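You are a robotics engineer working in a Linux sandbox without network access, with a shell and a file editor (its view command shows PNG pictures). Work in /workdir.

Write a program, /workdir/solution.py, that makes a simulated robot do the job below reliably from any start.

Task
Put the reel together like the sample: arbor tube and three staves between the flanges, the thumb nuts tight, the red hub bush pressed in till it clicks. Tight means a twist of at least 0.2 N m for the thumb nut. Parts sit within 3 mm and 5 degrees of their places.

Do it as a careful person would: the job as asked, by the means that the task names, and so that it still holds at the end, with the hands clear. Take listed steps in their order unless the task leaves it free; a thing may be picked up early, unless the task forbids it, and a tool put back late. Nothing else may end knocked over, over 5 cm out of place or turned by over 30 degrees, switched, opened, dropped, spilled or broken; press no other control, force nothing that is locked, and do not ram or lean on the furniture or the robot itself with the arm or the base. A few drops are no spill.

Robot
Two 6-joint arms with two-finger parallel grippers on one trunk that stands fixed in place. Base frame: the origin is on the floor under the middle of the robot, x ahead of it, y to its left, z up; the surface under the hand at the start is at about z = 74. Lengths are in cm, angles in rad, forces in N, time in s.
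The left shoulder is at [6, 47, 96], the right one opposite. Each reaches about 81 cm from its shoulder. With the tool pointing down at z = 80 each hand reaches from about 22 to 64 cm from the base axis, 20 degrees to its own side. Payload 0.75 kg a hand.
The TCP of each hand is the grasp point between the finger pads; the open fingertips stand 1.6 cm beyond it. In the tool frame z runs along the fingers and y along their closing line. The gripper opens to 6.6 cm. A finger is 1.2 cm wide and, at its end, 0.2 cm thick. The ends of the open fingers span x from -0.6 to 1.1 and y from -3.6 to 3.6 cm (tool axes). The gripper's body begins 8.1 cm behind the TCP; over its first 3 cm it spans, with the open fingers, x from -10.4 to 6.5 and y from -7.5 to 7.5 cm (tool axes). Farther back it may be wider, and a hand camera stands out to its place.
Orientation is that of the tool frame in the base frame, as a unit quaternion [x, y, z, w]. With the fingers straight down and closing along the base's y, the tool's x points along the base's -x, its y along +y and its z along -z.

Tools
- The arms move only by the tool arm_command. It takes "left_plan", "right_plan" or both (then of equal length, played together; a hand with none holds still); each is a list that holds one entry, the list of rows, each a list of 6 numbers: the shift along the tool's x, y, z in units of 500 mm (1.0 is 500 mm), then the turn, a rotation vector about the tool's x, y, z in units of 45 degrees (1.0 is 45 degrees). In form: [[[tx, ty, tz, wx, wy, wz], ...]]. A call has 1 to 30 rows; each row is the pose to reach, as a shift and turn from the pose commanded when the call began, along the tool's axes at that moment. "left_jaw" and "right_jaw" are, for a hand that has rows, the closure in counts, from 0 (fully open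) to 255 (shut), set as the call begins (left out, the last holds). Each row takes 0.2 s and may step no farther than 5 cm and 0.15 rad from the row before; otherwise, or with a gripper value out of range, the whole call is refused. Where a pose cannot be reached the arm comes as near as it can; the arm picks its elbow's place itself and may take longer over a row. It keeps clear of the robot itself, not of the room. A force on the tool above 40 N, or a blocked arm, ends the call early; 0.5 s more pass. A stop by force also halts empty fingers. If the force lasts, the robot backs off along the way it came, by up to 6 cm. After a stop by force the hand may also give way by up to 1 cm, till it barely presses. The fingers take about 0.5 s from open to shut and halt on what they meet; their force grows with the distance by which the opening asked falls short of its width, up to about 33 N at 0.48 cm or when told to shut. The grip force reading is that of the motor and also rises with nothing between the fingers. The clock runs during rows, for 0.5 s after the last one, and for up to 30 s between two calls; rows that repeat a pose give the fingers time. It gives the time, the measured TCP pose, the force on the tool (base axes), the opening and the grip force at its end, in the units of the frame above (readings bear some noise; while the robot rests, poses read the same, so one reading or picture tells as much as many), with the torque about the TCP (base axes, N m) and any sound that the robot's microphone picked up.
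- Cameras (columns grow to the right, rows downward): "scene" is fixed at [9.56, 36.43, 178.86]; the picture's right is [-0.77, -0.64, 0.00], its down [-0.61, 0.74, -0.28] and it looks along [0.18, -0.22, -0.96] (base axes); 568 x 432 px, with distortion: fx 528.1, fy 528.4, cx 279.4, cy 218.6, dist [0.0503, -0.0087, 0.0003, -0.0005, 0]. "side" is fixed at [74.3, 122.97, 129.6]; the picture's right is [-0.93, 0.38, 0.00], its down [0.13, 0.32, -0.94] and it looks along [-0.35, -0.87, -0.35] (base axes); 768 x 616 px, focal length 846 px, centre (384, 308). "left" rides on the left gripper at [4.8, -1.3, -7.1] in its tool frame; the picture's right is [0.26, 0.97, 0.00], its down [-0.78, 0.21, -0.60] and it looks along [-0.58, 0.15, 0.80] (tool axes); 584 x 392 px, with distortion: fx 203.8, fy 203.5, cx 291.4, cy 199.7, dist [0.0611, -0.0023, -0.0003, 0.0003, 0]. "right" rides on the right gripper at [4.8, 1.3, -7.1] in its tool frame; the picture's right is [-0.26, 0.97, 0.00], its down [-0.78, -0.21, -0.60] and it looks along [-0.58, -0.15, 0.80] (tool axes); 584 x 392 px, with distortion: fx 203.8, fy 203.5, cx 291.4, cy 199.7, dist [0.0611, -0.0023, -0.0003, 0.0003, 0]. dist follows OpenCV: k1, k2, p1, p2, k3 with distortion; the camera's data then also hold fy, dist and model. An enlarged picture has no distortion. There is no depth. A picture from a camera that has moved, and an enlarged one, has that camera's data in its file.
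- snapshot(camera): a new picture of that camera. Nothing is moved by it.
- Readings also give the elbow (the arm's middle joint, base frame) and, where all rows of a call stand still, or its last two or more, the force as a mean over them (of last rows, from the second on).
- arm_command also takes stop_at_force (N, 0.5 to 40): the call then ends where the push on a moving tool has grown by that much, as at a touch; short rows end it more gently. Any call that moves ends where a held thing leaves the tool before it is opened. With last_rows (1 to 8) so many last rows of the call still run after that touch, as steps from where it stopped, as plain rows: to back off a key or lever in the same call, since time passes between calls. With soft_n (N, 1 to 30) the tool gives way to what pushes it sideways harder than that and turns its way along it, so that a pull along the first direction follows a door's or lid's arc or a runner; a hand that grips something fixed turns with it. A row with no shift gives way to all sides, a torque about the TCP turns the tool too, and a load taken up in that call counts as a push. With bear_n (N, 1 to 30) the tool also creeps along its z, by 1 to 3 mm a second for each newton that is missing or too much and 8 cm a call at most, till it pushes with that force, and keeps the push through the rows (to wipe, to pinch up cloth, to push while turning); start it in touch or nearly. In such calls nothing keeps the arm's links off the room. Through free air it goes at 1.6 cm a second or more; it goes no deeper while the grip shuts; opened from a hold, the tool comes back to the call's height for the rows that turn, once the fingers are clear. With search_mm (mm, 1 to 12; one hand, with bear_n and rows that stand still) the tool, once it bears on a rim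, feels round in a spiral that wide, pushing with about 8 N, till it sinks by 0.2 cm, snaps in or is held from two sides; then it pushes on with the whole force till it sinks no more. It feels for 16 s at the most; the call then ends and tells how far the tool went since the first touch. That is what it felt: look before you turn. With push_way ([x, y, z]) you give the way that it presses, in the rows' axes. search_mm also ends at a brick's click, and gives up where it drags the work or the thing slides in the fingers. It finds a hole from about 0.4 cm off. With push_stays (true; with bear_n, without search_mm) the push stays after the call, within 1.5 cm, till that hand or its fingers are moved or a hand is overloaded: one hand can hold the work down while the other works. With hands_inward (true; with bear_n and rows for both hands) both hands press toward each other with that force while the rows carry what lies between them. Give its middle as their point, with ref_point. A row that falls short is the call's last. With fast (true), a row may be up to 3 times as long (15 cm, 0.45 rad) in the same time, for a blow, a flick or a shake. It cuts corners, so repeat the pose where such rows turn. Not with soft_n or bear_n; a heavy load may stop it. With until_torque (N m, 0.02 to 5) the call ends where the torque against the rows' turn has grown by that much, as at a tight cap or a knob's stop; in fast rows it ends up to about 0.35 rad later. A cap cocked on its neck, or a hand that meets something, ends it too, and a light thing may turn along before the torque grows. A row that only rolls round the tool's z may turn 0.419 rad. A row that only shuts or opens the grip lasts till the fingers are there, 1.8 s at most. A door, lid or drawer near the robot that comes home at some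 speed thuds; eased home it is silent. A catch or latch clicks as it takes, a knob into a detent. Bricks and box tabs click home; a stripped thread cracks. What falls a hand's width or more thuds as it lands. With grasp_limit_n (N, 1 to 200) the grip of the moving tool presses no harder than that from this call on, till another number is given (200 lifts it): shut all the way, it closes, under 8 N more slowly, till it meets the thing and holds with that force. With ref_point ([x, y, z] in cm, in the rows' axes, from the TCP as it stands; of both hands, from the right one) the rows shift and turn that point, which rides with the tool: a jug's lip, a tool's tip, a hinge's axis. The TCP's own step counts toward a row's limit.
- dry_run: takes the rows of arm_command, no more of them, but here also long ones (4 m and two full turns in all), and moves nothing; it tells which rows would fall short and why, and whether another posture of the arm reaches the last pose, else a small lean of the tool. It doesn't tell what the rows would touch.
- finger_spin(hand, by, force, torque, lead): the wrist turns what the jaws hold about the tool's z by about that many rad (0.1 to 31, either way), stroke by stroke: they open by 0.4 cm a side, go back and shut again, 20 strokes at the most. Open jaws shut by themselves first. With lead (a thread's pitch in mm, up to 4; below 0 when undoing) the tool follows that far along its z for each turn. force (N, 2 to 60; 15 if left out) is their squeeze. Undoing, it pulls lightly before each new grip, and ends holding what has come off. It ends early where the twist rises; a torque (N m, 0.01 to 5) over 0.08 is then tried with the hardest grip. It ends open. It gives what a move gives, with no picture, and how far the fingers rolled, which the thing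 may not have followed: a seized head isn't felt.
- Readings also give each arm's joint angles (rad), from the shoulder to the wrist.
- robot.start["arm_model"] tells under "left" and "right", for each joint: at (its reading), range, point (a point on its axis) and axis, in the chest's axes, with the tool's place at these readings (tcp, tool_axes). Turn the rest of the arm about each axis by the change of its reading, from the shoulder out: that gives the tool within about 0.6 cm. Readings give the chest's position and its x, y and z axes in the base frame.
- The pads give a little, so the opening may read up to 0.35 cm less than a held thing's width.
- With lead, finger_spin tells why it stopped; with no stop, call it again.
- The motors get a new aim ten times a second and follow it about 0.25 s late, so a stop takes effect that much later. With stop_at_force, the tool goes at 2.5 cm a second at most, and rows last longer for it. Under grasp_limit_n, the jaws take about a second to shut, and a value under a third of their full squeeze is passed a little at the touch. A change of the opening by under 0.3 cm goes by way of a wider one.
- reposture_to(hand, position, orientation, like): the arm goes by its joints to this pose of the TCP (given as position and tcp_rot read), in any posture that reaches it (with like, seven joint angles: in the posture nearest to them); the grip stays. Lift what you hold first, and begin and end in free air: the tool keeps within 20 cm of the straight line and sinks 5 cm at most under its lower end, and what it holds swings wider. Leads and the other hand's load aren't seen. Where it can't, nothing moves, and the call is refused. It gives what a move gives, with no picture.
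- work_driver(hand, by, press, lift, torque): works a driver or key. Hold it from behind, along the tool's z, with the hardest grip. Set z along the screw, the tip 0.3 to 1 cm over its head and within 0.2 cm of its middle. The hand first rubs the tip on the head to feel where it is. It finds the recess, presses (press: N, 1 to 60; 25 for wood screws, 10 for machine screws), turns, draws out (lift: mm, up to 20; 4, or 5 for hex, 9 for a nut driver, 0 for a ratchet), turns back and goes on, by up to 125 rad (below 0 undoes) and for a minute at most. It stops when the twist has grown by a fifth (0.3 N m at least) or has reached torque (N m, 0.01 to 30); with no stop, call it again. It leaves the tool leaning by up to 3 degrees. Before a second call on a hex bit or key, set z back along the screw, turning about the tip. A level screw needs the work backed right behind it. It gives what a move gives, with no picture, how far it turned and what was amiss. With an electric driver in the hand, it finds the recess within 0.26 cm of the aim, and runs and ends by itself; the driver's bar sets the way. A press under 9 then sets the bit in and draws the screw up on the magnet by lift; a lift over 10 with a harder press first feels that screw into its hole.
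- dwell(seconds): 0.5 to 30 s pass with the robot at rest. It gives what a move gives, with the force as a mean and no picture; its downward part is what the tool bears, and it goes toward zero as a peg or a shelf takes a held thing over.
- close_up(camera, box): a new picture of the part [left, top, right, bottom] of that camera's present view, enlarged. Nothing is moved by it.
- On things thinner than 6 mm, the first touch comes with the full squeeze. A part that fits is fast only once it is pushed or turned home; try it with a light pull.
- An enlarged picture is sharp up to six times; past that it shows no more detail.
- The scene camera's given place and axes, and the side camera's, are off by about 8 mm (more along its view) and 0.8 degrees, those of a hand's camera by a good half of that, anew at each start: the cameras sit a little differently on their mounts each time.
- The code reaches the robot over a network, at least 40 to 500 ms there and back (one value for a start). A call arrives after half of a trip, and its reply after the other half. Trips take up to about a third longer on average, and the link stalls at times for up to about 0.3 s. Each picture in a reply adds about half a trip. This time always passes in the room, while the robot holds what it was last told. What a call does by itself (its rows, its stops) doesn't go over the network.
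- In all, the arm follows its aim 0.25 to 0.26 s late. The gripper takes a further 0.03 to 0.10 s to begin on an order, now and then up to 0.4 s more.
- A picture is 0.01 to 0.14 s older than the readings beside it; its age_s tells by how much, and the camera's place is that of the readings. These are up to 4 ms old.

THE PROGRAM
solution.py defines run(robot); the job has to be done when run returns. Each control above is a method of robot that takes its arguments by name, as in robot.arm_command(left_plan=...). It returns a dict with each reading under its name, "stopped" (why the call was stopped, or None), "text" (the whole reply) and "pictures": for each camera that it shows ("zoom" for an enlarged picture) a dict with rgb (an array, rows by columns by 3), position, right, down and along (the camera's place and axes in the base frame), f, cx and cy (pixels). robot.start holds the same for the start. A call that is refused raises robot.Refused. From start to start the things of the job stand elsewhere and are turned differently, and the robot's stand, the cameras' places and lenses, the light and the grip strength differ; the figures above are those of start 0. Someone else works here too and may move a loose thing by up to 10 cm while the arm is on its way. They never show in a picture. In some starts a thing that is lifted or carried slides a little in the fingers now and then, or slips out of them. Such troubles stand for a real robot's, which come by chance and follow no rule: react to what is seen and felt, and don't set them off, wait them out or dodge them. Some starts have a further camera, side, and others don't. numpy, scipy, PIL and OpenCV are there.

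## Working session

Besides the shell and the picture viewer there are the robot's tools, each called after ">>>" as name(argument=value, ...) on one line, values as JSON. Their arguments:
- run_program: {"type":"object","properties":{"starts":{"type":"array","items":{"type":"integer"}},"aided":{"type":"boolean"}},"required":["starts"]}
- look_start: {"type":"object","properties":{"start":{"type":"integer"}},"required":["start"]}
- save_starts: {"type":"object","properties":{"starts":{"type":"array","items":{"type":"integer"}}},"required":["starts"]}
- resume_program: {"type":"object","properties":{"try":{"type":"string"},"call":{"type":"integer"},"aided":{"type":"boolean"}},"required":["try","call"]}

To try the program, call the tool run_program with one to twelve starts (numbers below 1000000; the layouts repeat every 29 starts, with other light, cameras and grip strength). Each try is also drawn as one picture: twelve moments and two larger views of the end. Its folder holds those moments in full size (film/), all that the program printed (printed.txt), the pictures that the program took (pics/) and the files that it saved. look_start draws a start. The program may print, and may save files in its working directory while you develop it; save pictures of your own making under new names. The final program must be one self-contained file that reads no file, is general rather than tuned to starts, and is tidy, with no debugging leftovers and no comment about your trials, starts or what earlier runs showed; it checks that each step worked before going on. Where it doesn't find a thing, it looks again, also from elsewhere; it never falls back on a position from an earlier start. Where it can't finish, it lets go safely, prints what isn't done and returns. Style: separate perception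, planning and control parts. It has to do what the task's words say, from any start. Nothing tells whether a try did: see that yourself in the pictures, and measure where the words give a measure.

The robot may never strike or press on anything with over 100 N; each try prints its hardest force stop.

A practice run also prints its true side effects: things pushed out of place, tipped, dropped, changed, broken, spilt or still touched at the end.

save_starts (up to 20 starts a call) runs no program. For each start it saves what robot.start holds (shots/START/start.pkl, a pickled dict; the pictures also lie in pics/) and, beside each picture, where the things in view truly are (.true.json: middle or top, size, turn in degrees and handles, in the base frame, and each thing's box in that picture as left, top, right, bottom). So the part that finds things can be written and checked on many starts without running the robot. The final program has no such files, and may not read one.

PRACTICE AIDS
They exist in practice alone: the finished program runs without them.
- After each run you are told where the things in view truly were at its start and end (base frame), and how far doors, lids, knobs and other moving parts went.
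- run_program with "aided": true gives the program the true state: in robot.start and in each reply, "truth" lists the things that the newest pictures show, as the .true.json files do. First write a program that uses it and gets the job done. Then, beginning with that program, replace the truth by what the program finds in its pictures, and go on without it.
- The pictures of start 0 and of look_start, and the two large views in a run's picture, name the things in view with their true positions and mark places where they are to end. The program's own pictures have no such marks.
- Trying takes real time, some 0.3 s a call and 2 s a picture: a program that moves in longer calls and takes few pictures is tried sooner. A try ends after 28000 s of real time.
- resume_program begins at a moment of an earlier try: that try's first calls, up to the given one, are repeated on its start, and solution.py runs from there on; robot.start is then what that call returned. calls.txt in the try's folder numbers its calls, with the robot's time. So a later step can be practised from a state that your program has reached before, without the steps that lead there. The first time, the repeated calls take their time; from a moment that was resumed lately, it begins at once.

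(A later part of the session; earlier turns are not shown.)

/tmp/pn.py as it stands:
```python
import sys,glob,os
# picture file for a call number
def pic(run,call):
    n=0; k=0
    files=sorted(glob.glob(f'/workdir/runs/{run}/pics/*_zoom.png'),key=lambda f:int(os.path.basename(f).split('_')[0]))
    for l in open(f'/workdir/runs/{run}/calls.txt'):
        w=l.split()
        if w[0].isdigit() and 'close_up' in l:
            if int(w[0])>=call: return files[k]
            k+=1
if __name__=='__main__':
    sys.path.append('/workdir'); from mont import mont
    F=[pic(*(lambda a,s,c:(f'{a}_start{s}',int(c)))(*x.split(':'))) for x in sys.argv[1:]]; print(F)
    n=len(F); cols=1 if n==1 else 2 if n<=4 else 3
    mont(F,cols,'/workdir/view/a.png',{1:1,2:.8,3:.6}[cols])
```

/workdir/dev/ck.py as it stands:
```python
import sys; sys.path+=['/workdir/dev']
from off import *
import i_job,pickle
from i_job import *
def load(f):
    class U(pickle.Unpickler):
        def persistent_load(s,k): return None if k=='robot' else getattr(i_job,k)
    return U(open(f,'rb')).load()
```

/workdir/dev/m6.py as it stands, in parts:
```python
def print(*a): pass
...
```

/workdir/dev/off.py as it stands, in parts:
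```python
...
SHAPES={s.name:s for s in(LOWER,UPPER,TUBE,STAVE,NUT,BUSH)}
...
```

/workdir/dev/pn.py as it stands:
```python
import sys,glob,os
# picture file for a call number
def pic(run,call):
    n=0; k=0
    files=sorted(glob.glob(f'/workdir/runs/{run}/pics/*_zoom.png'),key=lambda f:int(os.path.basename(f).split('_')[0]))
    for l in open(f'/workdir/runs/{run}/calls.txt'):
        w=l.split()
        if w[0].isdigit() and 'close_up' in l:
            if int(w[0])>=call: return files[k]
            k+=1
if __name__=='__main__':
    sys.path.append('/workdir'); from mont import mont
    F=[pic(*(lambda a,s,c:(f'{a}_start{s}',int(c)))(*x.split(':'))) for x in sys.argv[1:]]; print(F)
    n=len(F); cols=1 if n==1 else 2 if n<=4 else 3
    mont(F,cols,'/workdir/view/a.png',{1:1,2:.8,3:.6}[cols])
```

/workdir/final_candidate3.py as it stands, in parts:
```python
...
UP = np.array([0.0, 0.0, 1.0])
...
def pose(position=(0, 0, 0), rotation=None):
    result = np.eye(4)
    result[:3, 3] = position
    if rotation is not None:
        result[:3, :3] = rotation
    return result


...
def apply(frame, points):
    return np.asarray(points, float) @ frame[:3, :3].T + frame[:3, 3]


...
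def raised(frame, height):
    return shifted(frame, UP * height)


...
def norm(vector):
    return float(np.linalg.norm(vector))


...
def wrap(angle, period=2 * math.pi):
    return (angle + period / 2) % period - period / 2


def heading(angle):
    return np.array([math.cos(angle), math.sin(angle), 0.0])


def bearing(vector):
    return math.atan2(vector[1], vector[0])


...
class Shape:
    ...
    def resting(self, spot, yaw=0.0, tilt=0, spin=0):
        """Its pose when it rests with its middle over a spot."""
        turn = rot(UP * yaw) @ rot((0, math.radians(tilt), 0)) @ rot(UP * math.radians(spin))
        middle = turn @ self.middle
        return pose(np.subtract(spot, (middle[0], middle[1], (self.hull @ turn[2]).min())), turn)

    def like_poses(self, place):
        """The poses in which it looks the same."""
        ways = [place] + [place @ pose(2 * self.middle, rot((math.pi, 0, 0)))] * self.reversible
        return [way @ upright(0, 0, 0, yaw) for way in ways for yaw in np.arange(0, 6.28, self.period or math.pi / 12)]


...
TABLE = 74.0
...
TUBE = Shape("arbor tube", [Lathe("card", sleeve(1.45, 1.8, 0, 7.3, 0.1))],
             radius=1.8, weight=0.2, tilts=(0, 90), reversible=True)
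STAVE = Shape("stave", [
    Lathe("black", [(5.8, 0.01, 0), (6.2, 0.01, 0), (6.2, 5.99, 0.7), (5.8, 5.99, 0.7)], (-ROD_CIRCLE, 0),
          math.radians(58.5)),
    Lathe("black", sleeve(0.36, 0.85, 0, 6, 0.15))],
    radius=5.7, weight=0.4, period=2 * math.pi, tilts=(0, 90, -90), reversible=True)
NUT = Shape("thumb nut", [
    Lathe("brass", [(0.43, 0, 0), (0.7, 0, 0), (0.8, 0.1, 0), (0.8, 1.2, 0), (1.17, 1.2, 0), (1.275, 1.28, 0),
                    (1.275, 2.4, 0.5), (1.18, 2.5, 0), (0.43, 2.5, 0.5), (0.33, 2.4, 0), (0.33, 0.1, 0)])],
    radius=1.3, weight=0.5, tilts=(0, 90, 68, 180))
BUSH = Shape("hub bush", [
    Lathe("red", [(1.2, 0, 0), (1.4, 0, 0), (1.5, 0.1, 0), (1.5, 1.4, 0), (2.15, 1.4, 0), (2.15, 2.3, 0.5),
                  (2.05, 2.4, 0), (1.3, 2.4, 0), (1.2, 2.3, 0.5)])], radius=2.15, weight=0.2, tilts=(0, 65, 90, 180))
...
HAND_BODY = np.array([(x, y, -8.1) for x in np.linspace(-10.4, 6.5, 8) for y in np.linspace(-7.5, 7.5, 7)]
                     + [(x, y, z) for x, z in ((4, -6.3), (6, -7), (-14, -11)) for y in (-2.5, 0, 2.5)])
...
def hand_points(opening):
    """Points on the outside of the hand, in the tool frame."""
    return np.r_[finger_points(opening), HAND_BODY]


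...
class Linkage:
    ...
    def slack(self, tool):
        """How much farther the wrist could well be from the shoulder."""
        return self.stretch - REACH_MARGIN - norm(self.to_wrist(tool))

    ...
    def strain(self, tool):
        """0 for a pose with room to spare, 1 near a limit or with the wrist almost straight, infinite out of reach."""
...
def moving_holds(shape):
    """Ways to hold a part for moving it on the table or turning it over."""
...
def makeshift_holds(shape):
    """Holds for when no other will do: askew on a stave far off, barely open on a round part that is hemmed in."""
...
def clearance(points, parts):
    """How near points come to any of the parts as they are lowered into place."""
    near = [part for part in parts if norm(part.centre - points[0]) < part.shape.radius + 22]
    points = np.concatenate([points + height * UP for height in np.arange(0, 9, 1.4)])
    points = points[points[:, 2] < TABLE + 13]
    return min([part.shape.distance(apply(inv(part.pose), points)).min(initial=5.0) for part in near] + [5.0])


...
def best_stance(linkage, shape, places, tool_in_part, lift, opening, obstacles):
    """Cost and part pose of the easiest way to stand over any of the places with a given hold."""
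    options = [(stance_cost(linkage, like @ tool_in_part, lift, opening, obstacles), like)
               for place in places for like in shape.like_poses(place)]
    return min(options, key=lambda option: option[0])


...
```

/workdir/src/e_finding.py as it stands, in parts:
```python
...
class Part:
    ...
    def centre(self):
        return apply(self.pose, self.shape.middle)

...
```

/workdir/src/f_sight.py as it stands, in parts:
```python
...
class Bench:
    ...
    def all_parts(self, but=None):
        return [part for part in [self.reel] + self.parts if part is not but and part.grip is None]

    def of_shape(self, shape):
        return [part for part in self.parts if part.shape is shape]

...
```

```bash
cd /workdir && cat src/b_shapes.py | sed -n 1,224p
```

```text
from a_geometry import *
# ======================================================================
# Shapes of the parts
# ======================================================================


class Lathe:
    """A solid of revolution about a vertical axis, or a sector of one.

    The profile lists (radius, height, crease) counter-clockwise; crease is the weight of the
    corner as an edge where both its faces are seen.
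    """

    def __init__(self, material, profile, at=(0, 0), half_span=None):
        self.material, self.half_span = material, half_span
        self.at = np.array([at[0], at[1], 0.0])
        profile = np.array(profile, float)
        self.corners, self.crease = profile[:, :2], profile[:, 2]
        self.sides = np.roll(self.corners, -1, 0) - self.corners
        self.normals = unit(self.sides[:, ::-1] * [1, -1])

    def edges(self, eye, spacing):
        """Rows of point, tangent, outward direction, weight, is-outline and corner number."""
        eye = eye - self.at
        rows = self._circles(eye, spacing) + self._uprights(eye, spacing)
        rows = np.concatenate(rows) if rows else np.zeros((0, 12))
        rows[:, :3] += self.at
        return rows

    def _circles(self, eye, spacing):
        """The edges that run round the axis."""
        rows = []
        half = self.half_span or math.pi
        for i, (radius, height) in enumerate(self.corners):
            if radius == 0:
                continue
            count = int(np.clip(2 * half * radius / spacing, 12, 260))
            angle = ((np.arange(count) + 0.5) / count * 2 - 1) * half
            out = np.c_[np.cos(angle), np.sin(angle), np.zeros(count)]
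            sight = np.c_[out @ eye - radius, np.full(count, eye[2] - height)]
            before, after = self.normals[i - 1], self.normals[i]
            seen_before, seen_after = sight @ before > 0, sight @ after > 0
            convex = before[0] * after[1] - before[1] * after[0] > 0
            outline = (seen_before != seen_after) & convex
            weight = np.where(outline, 1.0, self.crease[i] * (seen_before & seen_after))
            away = unit(before + after)
            rows.append(np.c_[out * radius + UP * height, np.cross(UP, out), out * away[0] + UP * away[1],
                              weight, outline, np.full(count, i)][weight > 0])
        return rows

    def _uprights(self, eye, spacing):
        """The edges that run along the axis: the outlines of walls and the ends of a sector."""
        rows = []
        distance = math.hypot(eye[0], eye[1])
        for i, ((radius, height), (step, rise)) in enumerate(zip(self.corners, self.sides)):
            if step != 0 or radius == 0:
                continue
            lines = []
            if rise > 0 and distance > radius:
                for sign in (-1, 1):
                    angle = wrap(bearing(eye) + sign * math.acos(radius / distance))
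                    if abs(angle) < (self.half_span or 4):
                        lines.append((heading(angle), heading(angle)))
            for sign in (-1, 1) if self.half_span else ():
                out = heading(sign * self.half_span)
                face, end = out * np.sign(rise), np.cross(UP, out) * sign
                sight = eye - out * radius
                if (sight @ face > 0) != (sight @ end > 0):
                    lines.append((out, unit(face + end)))
            steep = distance / max(norm(eye - UP * height), 1e-6)
            count = int(np.clip(abs(rise) * steep / spacing, 1, 40))
            for out, away in lines:
                points = out * radius + np.outer(height + rise * (np.arange(count) + 0.5) / count, UP)
                rows.append(np.c_[points, np.tile(np.r_[UP, away, 1, 1, 100 + i], (count, 1))])
        return rows

    def hides(self, eye, points):
        """Tells for each point whether this solid lies between it and the eye."""
        start, ray = points - self.at, eye - points
        flat = np.maximum((ray[:, :2] ** 2).sum(1), 1e-9)
        lean = (start[:, :2] * ray[:, :2]).sum(1)
        off = (start[:, :2] ** 2).sum(1)
        nearest = np.clip(-lean / flat, 0, 1)
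        close = off + 2 * lean * nearest + flat * nearest ** 2 < self.corners[:, 0].max() ** 2
        hidden = np.zeros(len(points), bool)
        if not close.any():
            return hidden
        start, ray = start[close], ray[close]
        flat, lean, off = flat[close, None], lean[close, None], off[close, None]
        (r0, z0), (dr, dz) = self.corners.T, self.sides.T
        base, slope = r0 * dz + dr * (start[:, 2:] - z0), dr * ray[:, 2:]
        a, b, c = flat * dz ** 2 - slope ** 2, lean * dz ** 2 - base * slope, off * dz ** 2 - base ** 2
        with np.errstate(invalid="ignore", divide="ignore"):
            root = np.sqrt(np.where(dz == 0, 0, b * b - a * c))
            for t in ((-b + root) / a, (-b - root) / a):
                x, y, z = (start[:, k:k + 1] + t * ray[:, k:k + 1] for k in range(3))
                share = np.where(dz == 0, (np.hypot(x, y) - r0) / dr, (z - z0) / dz)
                hit = (t > 0) & (t < 1) & (share >= 0) & (share <= 1)
                if self.half_span:
                    hit &= np.abs(np.arctan2(y, x)) < self.half_span
                hidden[close] |= hit.any(1)
        return hidden

    def distance(self, points):
        """How far points lie outside the ring, or sector of a ring, that bounds this solid."""
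        points = points - self.at
        radius, past = np.hypot(points[:, 0], points[:, 1]), 0.0
        if self.half_span:
            past = np.maximum(np.abs(np.arctan2(points[:, 1], points[:, 0])) - self.half_span, 0)
        section = np.c_[radius * np.cos(past), points[:, 2]]
        outside = section - np.clip(section, self.corners.min(0), self.corners.max(0))
        return np.sqrt((outside ** 2).sum(1) + (radius * np.sin(past)) ** 2)


class Shape:
    """A rigid part.

    Its period is the turn about z that leaves it the same (0 for any turn).  Its tilts are the
    degrees about y at which it can rest on a level face, from upright to the least handy.
    """

    def __init__(self, name, solids, radius, weight, period=0.0, tilts=(0,), reversible=False):
        self.name, self.solids, self.radius, self.weight = name, solids, radius, weight
        self.period, self.tilts, self.reversible = period, tilts, reversible
        self.height = max(solid.corners[:, 1].max() for solid in solids)
        self.middle = UP * solids[0].corners[:, 1].max() / 2
        self.material = solids[0].material
        self.hull = np.array([solid.at + heading(angle) * r + UP * z for solid in solids for r, z in solid.corners
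                              for angle in np.linspace(-1, 1, 17) * (solid.half_span or math.pi)])

    def edges(self, eye, spacing):
        rows = [solid.edges(eye, spacing) for solid in self.solids]
        return np.concatenate([np.c_[part, np.full(len(part), MATERIALS.index(solid.material)), np.full(len(part), i)]
                               for i, (solid, part) in enumerate(zip(self.solids, rows))])

    def hides(self, eye, points):
        return np.any([solid.hides(eye, points) for solid in self.solids], axis=0)

    def distance(self, points):
        return np.min([solid.distance(points) for solid in self.solids], axis=0)

    def resting(self, spot, yaw=0.0, tilt=0, spin=0):
        """Its pose when it rests with its middle over a spot."""
        turn = rot(UP * yaw) @ rot((0, math.radians(tilt), 0)) @ rot(UP * math.radians(spin))
        middle = turn @ self.middle
        return pose(np.subtract(spot, (middle[0], middle[1], (self.hull @ turn[2]).min())), turn)

    def like_poses(self, place):
        """The poses in which it looks the same."""
        ways = [place] + [place @ pose(2 * self.middle, rot((math.pi, 0, 0)))] * self.reversible
        return [way @ upright(0, 0, 0, yaw) for way in ways for yaw in np.arange(0, 6.28, self.period or math.pi / 12)]


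class Hole(Lathe):
    """The rim of a hole in a plate: it gives edges but hides nothing."""

    def __init__(self, radius, height, at):
        super().__init__("wood", [(radius, height, 1), (radius, height - 0.01, 0), (0, height - 0.01, 0)], at)
        self.normals = np.array([[-1.0, 0], [0, -1], [0, 1]])

    def edges(self, eye, spacing):
        rows = super().edges(eye, spacing / 2)
        return rows[rows[:, 11] == 0]

    def hides(self, eye, points):
        return np.zeros(len(points), bool)


def sleeve(inner, outer, low, high, chamfer, crease=0.5):
    c = chamfer
    return [(inner + c, low, crease), (outer - c, low, 0), (outer, low + c, crease), (outer, high - c, crease),
            (outer - c, high, 0), (inner + c, high, 0), (inner, high - c, crease), (inner, low + c, 0)]


MATERIALS = ("wood", "black", "steel", "card", "brass", "red")
BLACK = MATERIALS.index("black")
TABLE = 74.0
PLATE = 0.9
ROD_CIRCLE = 5.0
ROD_TOP = 9.2
RECESS_FLOOR = 0.5
RODS = [heading(k * THIRD) * ROD_CIRCLE for k in range(3)]
ON_PLATE = PLATE + 0.015
ROD_PROFILE = [(0, ON_PLATE, 0), (0.28, ON_PLATE, 0), (0.28, 9.1, 0), (0.19, ROD_TOP, 0.5), (0, ROD_TOP, 0)]

LOWER = Shape("lower flange", [
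    Lathe("wood", [(1.2, 0, 0), (9.9, 0, 0), (10, 0.08, 0), (10, 0.8, 0.5), (9.9, PLATE, 0), (1.95, PLATE, 0.5),
                   (1.95, RECESS_FLOOR, 0), (1.3, RECESS_FLOOR, 0), (1.2, 0.4, 0.5)]),
    Lathe("black", [(6.33, ON_PLATE, 0), (6.73, ON_PLATE, 0), (6.73, 1.18, 0), (6.33, 1.18, 0)]),
    *[Lathe("steel", ROD_PROFILE, rod) for rod in RODS]], radius=10.0, weight=2.5, period=THIRD)
UPPER = Shape("upper flange", [
    Lathe("wood", [(1.9, 0, 0), (10, 0, 0), (10, PLATE, 0.7), (1.9, PLATE, 0)]),
    Lathe("steel", [(1.55, ON_PLATE, 0), (2.25, ON_PLATE, 0), (2.25, 2.4, 0.5), (2.15, 2.5, 0), (1.65, 2.5, 0),
                    (1.55, 2.4, 0.5)]),
    *[Hole(0.37, PLATE, rod) for rod in RODS]], radius=10.0, weight=2.0, period=THIRD, tilts=(0, 12, 24, 36))
TUBE = Shape("arbor tube", [Lathe("card", sleeve(1.45, 1.8, 0, 7.3, 0.1))],
             radius=1.8, weight=0.2, tilts=(0, 90), reversible=True)
STAVE = Shape("stave", [
    Lathe("black", [(5.8, 0.01, 0), (6.2, 0.01, 0), (6.2, 5.99, 0.7), (5.8, 5.99, 0.7)], (-ROD_CIRCLE, 0),
          math.radians(58.5)),
    Lathe("black", sleeve(0.36, 0.85, 0, 6, 0.15))],
    radius=5.7, weight=0.4, period=2 * math.pi, tilts=(0, 90, -90), reversible=True)
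NUT = Shape("thumb nut", [
    Lathe("brass", [(0.43, 0, 0), (0.7, 0, 0), (0.8, 0.1, 0), (0.8, 1.2, 0), (1.17, 1.2, 0), (1.275, 1.28, 0),
                    (1.275, 2.4, 0.5), (1.18, 2.5, 0), (0.43, 2.5, 0.5), (0.33, 2.4, 0), (0.33, 0.1, 0)])],
    radius=1.3, weight=0.5, tilts=(0, 90, 68, 180))
BUSH = Shape("hub bush", [
    Lathe("red", [(1.2, 0, 0), (1.4, 0, 0), (1.5, 0.1, 0), (1.5, 1.4, 0), (2.15, 1.4, 0), (2.15, 2.3, 0.5),
                  (2.05, 2.4, 0), (1.3, 2.4, 0), (1.2, 2.3, 0.5)])], radius=2.15, weight=0.2, tilts=(0, 65, 90, 180))

# Where the parts go on the lower flange, in the order of assembly.
STACK_TOP = 2 * PLATE + STAVE.height
SEATS = {TUBE: [upright(0, 0, RECESS_FLOOR)],
         STAVE: [upright(rod[0], rod[1], PLATE, bearing(rod)) for rod in RODS],
         UPPER: [upright(0, 0, STACK_TOP - PLATE)],
         NUT: [upright(rod[0], rod[1], STACK_TOP) for rod in RODS],
         BUSH: [upright(0, 0, 8.0)]}
# Height of a part over its seat where it first meets the reel.
ENTRY = {TUBE: PLATE - RECESS_FLOOR, STAVE: ROD_TOP - PLATE, UPPER: ROD_TOP - STACK_TOP + PLATE,
         NUT: ROD_TOP - STACK_TOP, BUSH: 1.4}
# How far off its seat a part may be and count as fitted; nuts and the bush stand proud till they are fastened.
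Leeway = namedtuple("Leeway", "aside above turn")
SEAT_LEEWAY = {TUBE: Leeway(0.3, 0.25, 0.08), STAVE: Leeway(0.2, 0.22, 0.042), UPPER: Leeway(0.25, 0.2, 0.025),
               NUT: Leeway(0.6, 1.7, 0.25), BUSH: Leeway(0.3, 1.0, 0.1)}
```

```bash
cd /workdir && for s in 237 251; do ./L runs/046_start$s | grep "DROP\|TROUBLE\|STOCK\|TRUE\|move" | head -14 | cut -c1-520; ls runs/046_start$s/ck_* | tr '\n' ' '; echo; done; cat src/d_hand.py
```

```text
[60] STOCK [('ange', 53.7, 2.3, 74.4, 0.0), ('ange', 60.1, 26.7, 74.4, 0.0), ('bush', 42.5, 18.2, 75.2, 0.0), ('tube', 53.7, -20.0, 77.6, 0.0), ('tave', 65.9, -16.7, 77.0
[60] TRUE lower [53.8, 2.6, 78.6] -92.0 ; tube [53.8, -19.6, 77.6] 179.0 ; upper [60.2, 26.7, 75.3] -78.0 ; stave [65.4, -16.5, 77.0] 35.0 ; stave [53.7, -27.0, 77.0] -82
[97] TRUE lower [42.3, -8.7, 78.6] -107.0 ; tube [42.3, -8.7, 78.1] -168.0 ;
[128] TRUE lower [42.4, -8.6, 78.6] -106.0 ; stave [65.4, -16.5, 77.0] 35.0 ; stave [46.8, -9.9, 77.9] -17.0 ; stave [67.0, -31.9, 77.0] -114.0 ;
[143] DROP ('stave', 1)
[145] TROUBLE the stave has slipped out
[160] STOCK [('ange', 42.1, -9.1, 75.0, 0.0), ('ange', 60.1, 26.7, 74.4, 0.0), ('bush', 42.5, 18.2, 75.2, 0.0), ('tave', 65.9, -16.7, 77.0, 0.0), ('tave', 67.2, -37.5, 75
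[160] TRUE lower [42.4, -8.6, 78.6] -106.0 ; tube [42.4, -8.6, 78.1] -168.0 ; upper [60.2, 26.7, 75.3] -78.0 ; stave [65.4, -16.5, 77.0] 35.0 ; stave [46.8, -9.9, 77.9] -
[160] move thumb nut 0.0 0.0 [ 54. -42. 74.] 2.6
[176] TROUBLE the stave cannot be reached
[191] STOCK [('ange', 42.1, -9.1, 75.0, 0.0), ('ange', 60.1, 26.7, 74.4, 0.0), ('bush', 42.5, 18.2, 75.2, 0.0), ('tave', 65.9, -16.7, 77.0, 0.0), ('tave', 67.2, -37.5, 75
[191] TRUE lower [42.4, -8.6, 78.6] -106.0 ; tube [42.4, -8.6, 78.1] -168.0 ; upper [60.2, 26.7, 75.3] -78.0 ; stave [65.4, -16.5, 77.0] 35.0 ; stave [46.8, -9.9, 77.9] -
[191] move thumb nut 0.0 0.0 [ 54. -42. 74.] 2.6
[210] TROUBLE the stave cannot be reached
runs/046_start237/ck_1.pkl runs/046_start237/ck_129.pkl runs/046_start237/ck_146.pkl runs/046_start237/ck_177.pkl runs/046_start237/ck_211.pkl runs/046_start237/ck_226.pkl runs/046_start237/ck_237.pkl runs/046_start237/ck_248.pkl runs/046_start237/ck_259.pkl runs/046_start237/ck_270.pkl runs/046_start237/ck_281.pkl runs/046_start237/ck_98.pkl 
[60] STOCK [('ange', 51.2, 6.9, 74.4, 0.0), ('ange', 59.0, 37.7, 74.4, 0.0), ('bush', 42.1, 26.3, 75.2, 0.0), ('tube', 36.0, -9.6, 77.6, 0.0), ('tave', 61.4, -21.4, 77.0,
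[60] TRUE lower [51.0, 6.8, 78.6] -174.0 ; tube [35.9, -9.7, 77.6] -75.0 ; upper [58.8, 37.5, 75.3] -98.0 ; stave [58.3, -8.8, 77.0] -104.0 ; stave [61.1, -21.1, 77.0] -6
[60] move arbor tube 0.0 0.0 [ 56. -32. 74.] 3.6
[75] move stave 0.0 0.0 [ 50. -43. 74.] 0.4
[95] move thumb nut 0.0 0.0 [ 58. -47. 74.] 2.6
[133] DROP ('arbor tube', 0)
[135] TROUBLE the arbor tube has slipped out
[154] STOCK [('ange', 42.6, -10.1, 74.4, 0.0), ('ange', 59.0, 37.7, 74.4, 0.0), ('bush', 42.1, 26.3, 75.2, 0.0), ('tube', 45.6, -24.4, 75.8, 1.57), ('tave', 48.8, -42.5, 
[154] TRUE lower [42.4, -10.2, 78.6] 168.0 ; tube [45.5, -24.6, 75.7] -175.0 90; upper [58.8, 37.5, 75.3] -98.0 ; stave [48.7, -42.3, 77.0] -92.0 ; stave [61.1, -21.1, 77
[154] move arbor tube 1.57 0.0 [ 56. -32. 74.] 3.6
[205] TRUE lower [42.3, -10.2, 78.6] 168.0 ; tube [42.3, -10.2, 78.1] -179.0 180;
[208] TROUBLE the stave is not where it was
[224] STOCK [('ange', 42.4, -10.2, 74.1, 0.0), ('ange', 59.0, 37.7, 74.4, 0.0), ('bush', 42.1, 26.3, 75.2, 0.0), ('tave', 58.3, -40.1, 77.0, 0.0), ('tave', 61.4, -21.4, 7
[224] TRUE lower [42.3, -10.2, 78.6] 168.0 ; tube [42.3, -10.2, 78.1] -179.0 180; upper [58.8, 37.5, 75.3] -98.0 ; stave [58.3, -39.8, 77.0] -90.0 ; stave [61.1, -21.1, 7
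runs/046_start251/ck_1.pkl runs/046_start251/ck_136.pkl runs/046_start251/ck_206.pkl runs/046_start251/ck_209.pkl runs/046_start251/ck_257.pkl runs/046_start251/ck_270.pkl runs/046_start251/ck_333.pkl runs/046_start251/ck_367.pkl runs/046_start251/ck_419.pkl runs/046_start251/ck_435.pkl runs/046_start251/ck_447.pkl runs/046_start251/ck_459.pkl runs/046_start251/ck_471.pkl runs/046_start251/ck_483.pkl runs/046_start251/ck_495.pkl runs/046_start251/ck_507.pkl 
from c_fitting import *
# ======================================================================
# Model of the arms and hands
# ======================================================================

JOINTS = [0, 1, 3, 4, 5, 6]
FULL_OPENING = 6.6
REACH_MARGIN = 1.3
SHOULDER = (6.0, 47.0)
FARTHEST = 88.0
POINTING_DOWN = np.diag([-1.0, 1.0, -1.0])
PINCH = np.array([0.3, 0.0, 1.3])
TIPS = np.array([0.0, 0.0, 1.58])

# One finger in the tool frame, with y counted from its pad.
FINGER_OUTLINE = np.array([(1.23, 1.1, -0.5), (0.81, 0.156, 1.62), (0.825, 0, 1.575), (-0.16, 0, 1.55),
                           (-2.19, 0.57, -4)])
FINGER_WEDGE = np.array([(0.82, 0, 1.58), (0.82, 0.16, 1.58), (-0.17, 0, 1.58), (-0.17, 0.16, 1.58),
                         (2, 0.6, -4.5), (2, 2.85, -4.5), (-2.4, 0.6, -4.5), (-2.4, 2.85, -4.5)])
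FINGER_ROOT = np.array([(x, y, z) for y in (0.55, 2.95) for x, z in (
    (1.6, -3), (2.35, -3.9), (2.75, -4.4), (2.85, -5), (2.5, -6.4), (-2.4, -4.5), (-3.4, -7.3), (-3, -9.5))])
HAND_BODY = np.array([(x, y, -8.1) for x in np.linspace(-10.4, 6.5, 8) for y in np.linspace(-7.5, 7.5, 7)]
                     + [(x, y, z) for x, z in ((4, -6.3), (6, -7), (-14, -11)) for y in (-2.5, 0, 2.5)])
CAMERA_BACK = np.array([(6, -2.5, -8), (6, 2.5, -8)])
# The upper front edge of the robot's stand, in x and z.
STAND_EDGE = (16.0, 82.0)


class Trouble(Exception):
    """A step did not work out."""


class Misjudged(Trouble):
    """A part lies otherwise than was thought; its pose has been put right, but the plan is void."""


def both_fingers(points, opening):
    return [(points + [0, opening / 2, 0]) * [1, side, 1] for side in (1, -1)]


@functools.cache
def finger_points(opening):
    tip, base = FINGER_WEDGE[:4], FINGER_WEDGE[4:]
    corners = np.concatenate([tip + (base - tip) * share for share in np.linspace(0, 1, 9)])
    return np.concatenate(both_fingers(np.r_[corners, (corners[1::4] + corners[3::4]) / 2, FINGER_ROOT], opening))


def hand_points(opening):
    """Points on the outside of the hand, in the tool frame."""
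    return np.r_[finger_points(opening), HAND_BODY]


def from_stand(tool):
    """How much farther the hand is from the robot's stand than the robot keeps it."""
    def distance(points):
        return np.linalg.norm(np.maximum(apply(tool, points)[:, ::2] - STAND_EDGE, 0), axis=1).min()

    return min(distance(np.r_[finger_points(FULL_OPENING), CAMERA_BACK]) - 2.6, distance(HAND_BODY) - 0.7)


def tool_pose(point, azimuth, lean=0.0, held_at=PINCH):
    """The tool over a point, with its camera facing the azimuth and its fingers leaning that way."""
    turn = rot(UP * azimuth) @ rot((0, -lean, 0)) @ POINTING_DOWN
    return pose(point - turn @ held_at, turn)


def azimuth_of(tool):
    return bearing(np.cross(tool[:3, 1], UP))


class Fingers:
    """The outline of both fingers as their own camera sees it."""

    middle = np.zeros(3)

    def __init__(self, opening):
        self.outlines = both_fingers(FINGER_OUTLINE, opening)

    def edges(self, eye, spacing):
        rows = []
        for outline in self.outlines:
            for start, end in zip(outline, outline[1:]):
                away = unit(np.cross(end - start, start - eye))
                away *= np.sign(away @ (start - outline.mean(0)))
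                count = int(norm(np.cross(end - start, unit(start - eye))) / spacing)
                rows += [np.r_[start + (end - start) * (k + 0.5) / count, unit(end - start), away, 1, 1, 0, BLACK, 0]
                         for k in range(count)]
        return np.array(rows)

    def hides(self, eye, points):
        return np.zeros(len(points), bool)


class Linkage:
    """Kinematics of one arm: the model that the robot gives, with offsets of its joints and its base."""

    def __init__(self, model, chest):
        self.at, self.limits = np.array(model["at"])[JOINTS], np.array(model["range"])[JOINTS]
        self.points = apply(chest, np.array(model["point"])[JOINTS])
        self.axes = unit(np.array(model["axis"])[JOINTS] @ chest[:3, :3].T)
        self.tool = chest @ pose(model["tcp"], squared_up(np.array(model["tool_axes"]).T))
        self.offsets, self.base = np.zeros(6), np.zeros(3)
        self.tried = []
        self.shoulder = self.points[1]
        self.stretch = norm(self.points[2] - self.points[1]) + norm(self.points[4] - self.points[2])
        self.hand_length = norm(self.tool[:3, 3] - self.points[4])

    def frames(self, joints):
        """The tool's pose, and a point on and the direction of each joint's axis."""
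        turn, shift = np.eye(3), self.base
        points, axes = np.empty((6, 3)), np.empty((6, 3))
        for i, angle in enumerate(joints + self.offsets - self.at):
            points[i], axes[i] = turn @ self.points[i] + shift, turn @ self.axes[i]
            turn = turn @ rot(self.axes[i] * angle)
            shift = points[i] - turn @ self.points[i]
        return pose(shift, turn) @ self.tool, points, axes

    def forward(self, joints):
        return self.frames(joints)[0]

    def jacobian(self, joints, point=(0, 0, 0)):
        tool, points, axes = self.frames(joints)
        return tool, np.r_[np.cross(axes, apply(tool, point) - points).T, axes.T]

    def to_wrist(self, tool):
        return tool[:3, 3] - self.hand_length * tool[:3, 2] - self.shoulder - self.base

    def slack(self, tool):
        """How much farther the wrist could well be from the shoulder."""
        return self.stretch - REACH_MARGIN - norm(self.to_wrist(tool))

    def drawn_in(self, tool):
        """The pose, moved level toward the shoulder as far as is needed to reach it."""
        wrist = self.to_wrist(tool)
        allowed = math.sqrt((self.stretch - REACH_MARGIN + 0.4) ** 2 - wrist[2] ** 2)
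        return shifted(tool, -heading(bearing(wrist)) * max(norm(wrist[:2]) - allowed, 0))

    def rough_posture(self, tool):
        """A first guess of the joint readings for a pose, with the elbow up."""
        wrist = self.to_wrist(tool)
        waist = bearing(wrist)
        elbow = 2 * math.acos(min(norm(wrist) / self.stretch, 1)) + 0.2
        shoulder = math.atan2(norm(wrist[:2]), wrist[2]) - elbow / 2
        joints = np.array([np.sign(self.axes[0, 2]) * waist, shoulder, elbow, 0, 0, 0])
        straight, _, axes = self.frames(joints)
        senses = np.sign(np.diag(axes[3:] @ straight[:3, [2, 1, 2]]))
        (_, _, x), (_, _, y), (u, v, z) = straight[:3, :3].T @ tool[:3, :3]
        bend = senses[1]
        joints[3:] = senses * (bearing((bend * x, bend * y)), bend * math.atan2(math.hypot(x, y), z),
                               bearing((-bend * u, bend * v)))
        return joints

    def inverse(self, goal, seed=None):
        """The joint readings for a pose."""
        joints = self.rough_posture(goal) if seed is None else seed.copy()
        for _ in range(40):
            tool, jacobian = self.jacobian(joints)
            step = np.linalg.solve(jacobian.T @ jacobian + 1e-6 * np.eye(6), jacobian.T @ gap(goal, tool))
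            joints += step * min(1, 0.3 / max(np.abs(step).max(), 1e-9))
            if np.abs(step).max() < 1e-3:
                if self.allows(joints, 0.03):
                    return joints
                break
        raise Trouble("a pose is out of reach")

    def allows(self, joints, margin):
        return bool(np.all((joints > self.limits[:, 0] + margin) & (joints < self.limits[:, 1] - margin)))

    def strain(self, tool):
        """0 for a pose with room to spare, 1 near a limit or with the wrist almost straight, infinite out of reach."""
        if self.slack(tool) < 0:
            return math.inf
        try:
            joints = self.inverse(tool)
        except Trouble:
            return math.inf
        folded = norm(self.to_wrist(tool)) < 36 and abs(joints[5]) > 1.9
        if folded or from_stand(shifted(self.forward(joints - self.offsets), -self.base)) < 0:
            return math.inf
        if self.allows(joints, 0.2) and joints[4] > 0.35:
            return 0.0
        if self.slack(tool) < 7 and self.allows(joints, [0.2, 0.06, 0.2, 0.2, 0.2, 0.2]) and joints[4] > 0.16:
            return 1.0
        return math.inf

    def burden(self, joints):
        """Rough torques on the joints in N m: from the arm's own weight, and from 1 N at the tool."""
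        tool, points, axes = self.frames(joints)
        places = np.array([(points[1] + points[2]) / 2, points[2], points[3], points[4], points[5], tool[:3, 3]])
        levers = ((places[None] - points[:, None]) * np.cross(axes, UP)[:, None]).sum(2) / 100
        carried = np.arange(5) >= np.array([0, 0, 2, 4, 4, 5])[:, None]
        return (levers[:, :5] * carried) @ [4, 6, 4, 2, 7], levers[:, 5]
```

```bash
cd /workdir && cat > /tmp/t.py <<'E'
import sys; sys.path+=['/workdir/dev','/workdir/src','/workdir']
from ck import *
for f in ('046_start237/ck_281','046_start251/ck_507'):
    job=load(f'/workdir/runs/{f}.pkl'); b=job.bench; L=job.right.linkage
    print(f, L.shoulder, L.stretch, L.hand_length, L.limits.round(2).tolist())
    for p in b.all_parts():
        print('  ',p.shape.name,p.centre.round(1),p.loose,p.standing, round(norm((p.centre-L.shoulder)[:2]),1))
    for p in b.of_shape(STAVE):
        if not p.loose: continue
        print(p.pose.round(2), 'rel bearing of axis', wrap(bearing(p.pose[:3,2 if not p.standing else 0])-bearing(p.centre-L.shoulder)))
        obst=b.all_parts(p)
        rows=[]
        for h in moving_holds(STAVE)+makeshift_holds(STAVE):
            for like in STAVE.like_poses(p.pose):
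                t=like@h.tool
                if t[2,2]>-0.5 or abs(t[2,1])>0.25: continue
                rows.append((round(min(L.slack(t),L.slack(raised(t,4))),1),h.width,round(apply(t,HAND_BODY)[:,2].min()-TABLE,1),round(clearance(apply(t,hand_points(h.opening)),obst),1),L.strain(t)))
        print(sorted(rows,reverse=True)[:8])
E
python /tmp/t.py | sed 's/np.float64//g'; python dev/pn.py 046:237:283 046:251:509
```

```text
046_start237/ck_281 [  5.981 -47.001  96.01 ] 60.576895765437285 19.976731464381253 [[-3.05, 3.05], [-1.82, 1.22], [0.03, 3.11], [-3.05, 3.05], [-1.83, 2.2], [-3.05, 3.05]]
   lower flange [42.1 -9.1 75. ] True True 52.4
   arbor tube [42.1 -9.1 78.6] False True 52.4
   stave [ 46.9 -10.5  78.4] False True 54.8
   upper flange [60.1 26.7 74.4] True True 91.5
   hub bush [42.5 18.2 75.2] True True 74.7
   stave [ 65.9 -16.7  77. ] True True 67.1
   stave [ 67.2 -37.5  75.2] True False 61.9
   thumb nut [ 35.6 -23.9  75.2] True True 37.5
   thumb nut [ 41.8 -23.6  75.2] True True 42.8
   thumb nut [ 54.  -42.8  75.2] True True 48.2
[[  0.82  -0.58   0.    65.87]
 [  0.58   0.82   0.   -16.71]
 [  0.     0.     1.    74.  ]
 [  0.     0.     0.     1.  ]] rel bearing of axis 0.14484934063195665
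[(10.0, 1.7, (-1.8), (2.5), inf), (9.8, 1.7, (3.6), (3.8), inf), (9.1, 1.7, (0.1), (2.5), inf), (8.8, 1.7, (4.7), (4.6), inf), (7.9, 1.7, (2.0), (2.8), inf), (7.6, 1.7, (5.7), (5.0), inf), (6.5, 1.7, (4.0), (3.8), 1.0), (6.5, 0.4, (3.9), (2.6), 0.0)]
[[  0.    -0.98   0.2   66.56]
 [  0.     0.2    0.98 -40.48]
 [ -1.     0.     0.    75.2 ]
 [  0.     0.     0.     1.  ]] rel bearing of axis 1.2133085082654436
[(0.6, 1.7, (3.6), (5.0), inf), (0.6, 1.7, (2.6), (4.6), inf), (0.6, 1.7, (0.8), (5.0), inf), (0.5, 1.7, (4.6), (5.0), inf), (0.5, 1.7, (2.6), (5.0), inf), (0.5, 1.7, (-1.1), (4.6), inf), (0.4, 1.7, (1.5), (4.4), inf), (0.4, 1.7, (-3.1), (4.3), inf)]
046_start251/ck_507 [  6.001 -47.001  95.99 ] 60.57694248969096 19.97456883139158 [[-3.05, 3.05], [-1.82, 1.22], [0.03, 3.11], [-3.05, 3.05], [-1.83, 2.2], [-3.05, 3.05]]
   lower flange [ 42.7 -10.1  74.2] True True 52.0
   arbor tube [ 42.7 -10.1  77.9] False True 52.0
   stave [ 41.6 -14.9  77.6] False True 47.9
   stave [47.4 -8.6 77.6] False True 56.5
   upper flange [59.  37.7 74.4] True True 99.9
   hub bush [42.1 26.3 75.2] True True 81.7
   stave [ 70.1 -44.3  75.2] True False 64.2
   thumb nut [ 55.7 -44.4  75.2] True True 49.7
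   thumb nut [ 39.1 -31.9  75.2] True True 36.4
   thumb nut [ 38.4 -24.6  75.2] True True 39.4
[[ -0.    -0.89  -0.45  71.46]
 [  0.    -0.45   0.89 -46.95]
 [ -1.     0.     0.    75.2 ]
 [  0.     0.     0.     1.  ]] rel bearing of axis 1.9960359913013734
[(-0.4, 1.7, (2.6), (5.0), inf), (-0.4, 1.7, (1.5), (5.0), inf), (-0.4, 1.7, (-1.1), (5.0), inf), (-0.4, 1.7, (-3.1), (5.0), inf), (-0.5, 1.7, (3.6), (5.0), inf), (-0.5, 1.7, (0.8), (5.0), inf), (-0.7, 1.7, (2.6), (5.0), inf), (-0.8, 1.7, (4.6), (5.0), inf)]
['/workdir/runs/046_start237/pics/321_zoom.png', '/workdir/runs/046_start251/pics/560_zoom.png']
```

View /workdir/view/a.png

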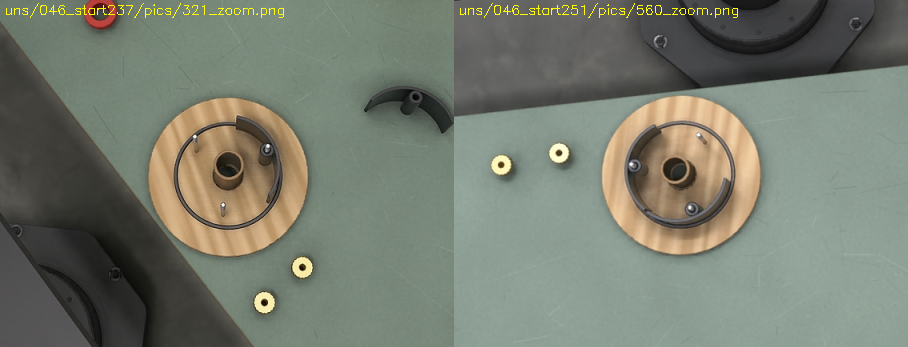

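```bash
cd /workdir && cat > dev/cover.py <<'E'
import sys; sys.path+=['/workdir/dev','/workdir/src','/workdir']
from ck import *
from multiprocessing import Pool
job=load('/workdir/runs/046_start237/ck_281.pkl'); L=job.right.linkage
def one(a):
    name,tilt,d=a; shape=SHAPES[name]; s=''
    for yaw in np.arange(0,180.1,15):
        P=shape.resting((L.shoulder+d*heading(0.3))*[1,1,0]+UP*TABLE,0.3+math.radians(yaw),tilt)
        c='.'
        for mark,H in (('#',moving_holds(shape)),('m',makeshift_holds(shape))):
            if any(best_stance(L,shape,[P],h.tool,4.0,h.opening,[])[0]<math.inf for h in H): c=mark; break
        s+=c
    return s
D=(58,61,64,67,70,73)
with Pool(8) as pool:
    print(' '*18,*['%-13d'%d for d in D])
    for shape in (STAVE,TUBE,NUT,BUSH):
        for tilt in shape.tilts:
            print('%-12s %4d '%(shape.name,tilt),*pool.map(one,[(shape.name,tilt,d) for d in D]))
E
nproc; time python dev/cover.py; cat src/h_arm.py
```

```text
2
                   58            61            64            67            70            73           
stave           0  ############# ############# ############# ############# ############. ########mm...
stave          90  ############# #####...##### ####.....#### ####.....#### ###.......### ##.........##
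stave         -90  ############# ..#########.. ..########... ...#######... ....#####.... ......#......
arbor tube      0  ############# ############# ############# ############# ############# #############
arbor tube     90  ############# #####..m##### #####...##### ####.....#### ###.......### ##........m##
thumb nut       0  ############# ############# ############# ############# ############# .............
thumb nut      90  ############# #####...##### ####.....#### ###......#### ##........### ...........##
thumb nut      68  ############# ############# ############# #####....#### ####......### ...........##
thumb nut     180  ############# ############# ############# ############# ############# .............
hub bush        0  ############# ############# ############# ############# ############# .............
hub bush       65  ############# ############# ############# #####....#### ####......### ...........##
hub bush       90  ############# #####...##### ####....##### ###......#### ###.......### ...........##
hub bush      180  ############# ############# ############# ############# ############# .............
from d_hand import *
# ======================================================================
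# Control: one arm
# ======================================================================

CLEAR_HEIGHT = TABLE + 13


class Arm:
    """Moves one arm in spite of sag and friction.

    A joint only moves once its command leads it by half the width of its friction band, so the
    commands run that much ahead and return to the middle of the band when a move is over.
    """

    BAND = np.array([6.0, 14.0, 7.0, 3.0, 5.5, 5.0]) / 1000
    SAG = np.array([0, 2.8, 2.5, 0, 0, 0]) / 1000
    GIVE = np.array([0, 5.0, 4.5, 12.0, 12.0, 0]) / 1000

    def __init__(self, robot, side):
        start = robot.start
        self.robot, self.side = robot, side
        chest = pose(start["chest position"], squared_up(np.array(start["chest axes"]).T))
        self.nominal, self.linkage = (Linkage(start["arm_model"][side], chest) for _ in range(2))
        self.held, self.sounds, self.in_step = None, "", False
        self.trim = np.zeros((2, 6))
        self.take(start)
        self.command = self.rest_command()

    def reading(self, name):
        return self.reply[f"{self.side}_{name}"]

    @property
    def tool(self):
        return self.linkage.forward(self.joints)

    @property
    def opening(self):
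        return self.reading("grip_width")

    @property
    def twist(self):
        return self.reading("wrist_torque")[2]

    def take(self, reply):
        self.reply = reply
        self.sounds += str(reply.get("heard", ""))
        self.joints = np.array(self.reading("joint angles"))[JOINTS]
        self.refine(pose(self.reading("position"), Rotation.from_quat(self.reading("tcp_rot")).as_matrix()))

    def refine(self, read):
        """Corrects the coarse joint readings so that they account for a read pose."""
        now, jacobian = self.nominal.jacobian(self.joints)
        scale = np.array([1, 1, 1, 20, 20, 20.0]) / 0.012
        weighted = jacobian * scale[:, None]
        self.read = read
        self.joints = self.joints + np.linalg.solve(weighted.T @ weighted + np.eye(6) / 0.003 ** 2,
                                                    weighted.T @ (gap(read, now) * scale))

    def lag(self, joints, sense=0.0, push=0.0):
        """Reading less command for joints that move in the given sense (-1 to 1)."""
        own, carried = self.nominal.burden(joints)
        load = self.held.shape.weight if self.held else 0.0
        return (own * self.SAG + carried * (load - push) * self.GIVE - sense * self.BAND
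                + (1 - sense) / 2 * self.trim[0] + (1 + sense) / 2 * self.trim[1])

    def rest_command(self, push=0.0):
        """The command that keeps the tool where it is, bearing down with a force."""
        return self.nominal.forward(self.joints - self.lag(self.joints, push=push))

    def send(self, commands, opening=None, **options):
        """Plays tool poses as rows; returns False where a limit on the torque ended them."""
        if opening is not None:
            options[f"{self.side}_jaw"] = int(np.clip(round(255 * (1 - opening / FULL_OPENING)), 0, 255))
        for first in range(0, len(commands), 30):
            batch = commands[first:first + 30]
            steps = [inv(self.command) @ command for command in batch]
            rows = [np.r_[step[:3, 3] / 50, rotvec(step) * 4 / math.pi].tolist() for step in steps]
            self.take(self.robot.arm_command(**{f"{self.side}_plan": [rows]}, **options))
            self.command = batch[-1]
            note("send", side=self.side, q=self.joints, lag=np.linalg.solve(self.nominal.jacobian(self.joints)[1], gap(self.read, self.command)), J=self.nominal.jacobian(self.joints)[1], w=np.r_[self.reading("wrist_force"), self.reading("wrist_torque")], own=self.nominal.burden(self.joints)[0], read=self.read, command=self.command)
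            stop = self.reply["stopped"]
            if stop:
                self.command, self.in_step = self.read, False
                if "torque grew" in stop:
                    return False
                raise Trouble(f"the {self.side} arm {stop}")
            if self.held and self.opening < 0.15:
                raise Trouble(f"the {self.held.shape.name} has slipped out")
        return True

    def synchronise(self):
        """Rows count from the commanded pose, so an absolute move makes that pose known."""
        goal = self.rest_command()
        with contextlib.suppress(self.robot.Refused):
            self.take(self.robot.reposture_to(hand=self.side, position=goal[:3, 3].tolist(),
                                              orientation=Rotation.from_matrix(goal[:3, :3]).as_quat().tolist(),
                                              like=self.reading("joint angles")))
            self.in_step = not self.reply["stopped"]
            self.command = goal if self.in_step else self.read
        say("sync", self.side, self.in_step, gap(self.rest_command(), goal).round(2))

    def follow(self, path, free=True, **options):
        """Moves through joint readings, one a row.  A move that ends in free air trims the bands' edges."""
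        if not self.in_step:
            self.synchronise()
        previous, sense, commands = self.joints, np.zeros(6), []
        for joints in path:
            sense = np.clip(sense + (joints - previous) / 0.001, -1, 1)
            commands.append(joints - self.lag(joints, sense))
            previous = joints
        commands += [commands[-1], previous - self.lag(previous)]
        poses = [self.command]
        for command in map(self.nominal.forward, commands):
            step = gap(command, poses[-1])
            count = int(max(norm(step[:3]) / 4.8, norm(step[3:]) / 0.145)) + 1
            poses += [between(poses[-1], command, (k + 1) / count) for k in range(count)]
        note("before", start=self.joints)
        self.send(poses[1:], **options)
        note("follow", side=self.side, goal=previous, sense=sense, got=self.joints, trim=self.trim.copy(), free=free, n=len(path))
        if free:
            miss = self.joints - previous
            self.in_step &= np.abs(miss).max() < 0.03
            self.trim += 0.25 * np.array([sense == -1, sense == 1]) * np.clip(miss, -0.01, 0.01)
            self.trim = np.clip(self.trim, -0.012, 0.012)

    def straight(self, seed, goal, step):
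        """Joint readings along a straight line, eased at both ends."""
        start, path = self.linkage.forward(seed), [seed]
        for share in eased(gap(goal, start), step):
            path.append(self.linkage.inverse(self.linkage.drawn_in(between(start, goal, share)), path[-1]))
        return path[1:]

    def glide(self, goal, step=2.0, **options):
        self.follow(self.straight(self.joints, goal, step), **options)

    def miss(self, goal, point):
        """How far a point that rides with the tool is from where it would be at the goal."""
        return apply(goal, point) - apply(self.tool, point)

    def home_in(self, goal, tolerance, point=PINCH, tries=6):
        """Repeats small corrections till a point on the tool is within a level distance of its goal."""
        for _ in range(tries):
            miss, turn = self.miss(goal, point), norm(gap(goal, self.tool)[3:])
            if norm(miss[:2]) < tolerance and abs(miss[2]) < max(0.15, tolerance) and turn < 0.014:
                break
            self.glide(goal, 1.0)

    def lifted_clear(self, tool):
        """The pose, raised till the hand and what it holds are above everything on the table."""
        points = np.r_[hand_points(0), apply(self.held.grip, self.held.shape.hull)] if self.held else hand_points(0)
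        return self.linkage.drawn_in(raised(tool, max(CLEAR_HEIGHT - apply(tool, points)[:, 2].min(), 0)))

    def travel(self, goal, **options):
        """Goes up, swings across and comes down on a pose."""
        path = self.straight(self.joints, self.lifted_clear(self.tool), 2.5)
        first, last = path[-1], self.linkage.inverse(self.lifted_clear(goal))
        stages = [self.linkage.forward(first + (last - first) * share) for share in np.linspace(0, 1, 9)]
        extent = sum(np.abs(gap(after, before)) for before, after in zip(stages, stages[1:]))
        for share in eased(extent, 2.8):
            joints = first + (last - first) * share
            path.append(self.linkage.inverse(self.lifted_clear(self.linkage.forward(joints)), joints))
        self.follow(path + self.straight(path[-1], goal, 2.0), **options)

    def set_opening(self, opening):
        self.send([self.command] * 3, opening)

    def roll(self, angle, step=0.4, **options):
        """Turns the last joint alone; tells whether it went all the way."""
        count = int(abs(angle) / step) + 1
        return self.send([self.command @ upright(0, 0, 0, angle * k / count) for k in range(count + 1)], **options)

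    def press(self, force):
        """Bears down on what the tool touches."""
        if not self.in_step:
            self.synchronise()
        goal = self.rest_command(force)
        count = int(norm(gap(goal, self.command)[:3]) / 0.6) + 1
        self.send([between(self.command, goal, (k + 1) / count) for k in range(count)] + [goal])

    def park(self):
        """Folds the arm in over the robot's own stand, out of the scene camera's way."""
        inward = -math.copysign(1.7, self.linkage.shoulder[1])
        goal = tool_pose(self.linkage.shoulder + 25 * heading(inward) + 2 * UP, inward)
        if norm(gap(goal, self.tool)) > 2:
            self.travel(goal)


def eased(extent, step):
    """Shares of a move, one for each row, that start and end gently."""
    count = int(max(norm(extent[:3]) / step, norm(extent[3:]) / 0.09)) + 1
    shares = np.arange(1, count + 1) / count
    return shares ** 2 * (3 - 2 * shares)
real	0m11.084s
user	0m19.766s
sys	0m0.172s
```

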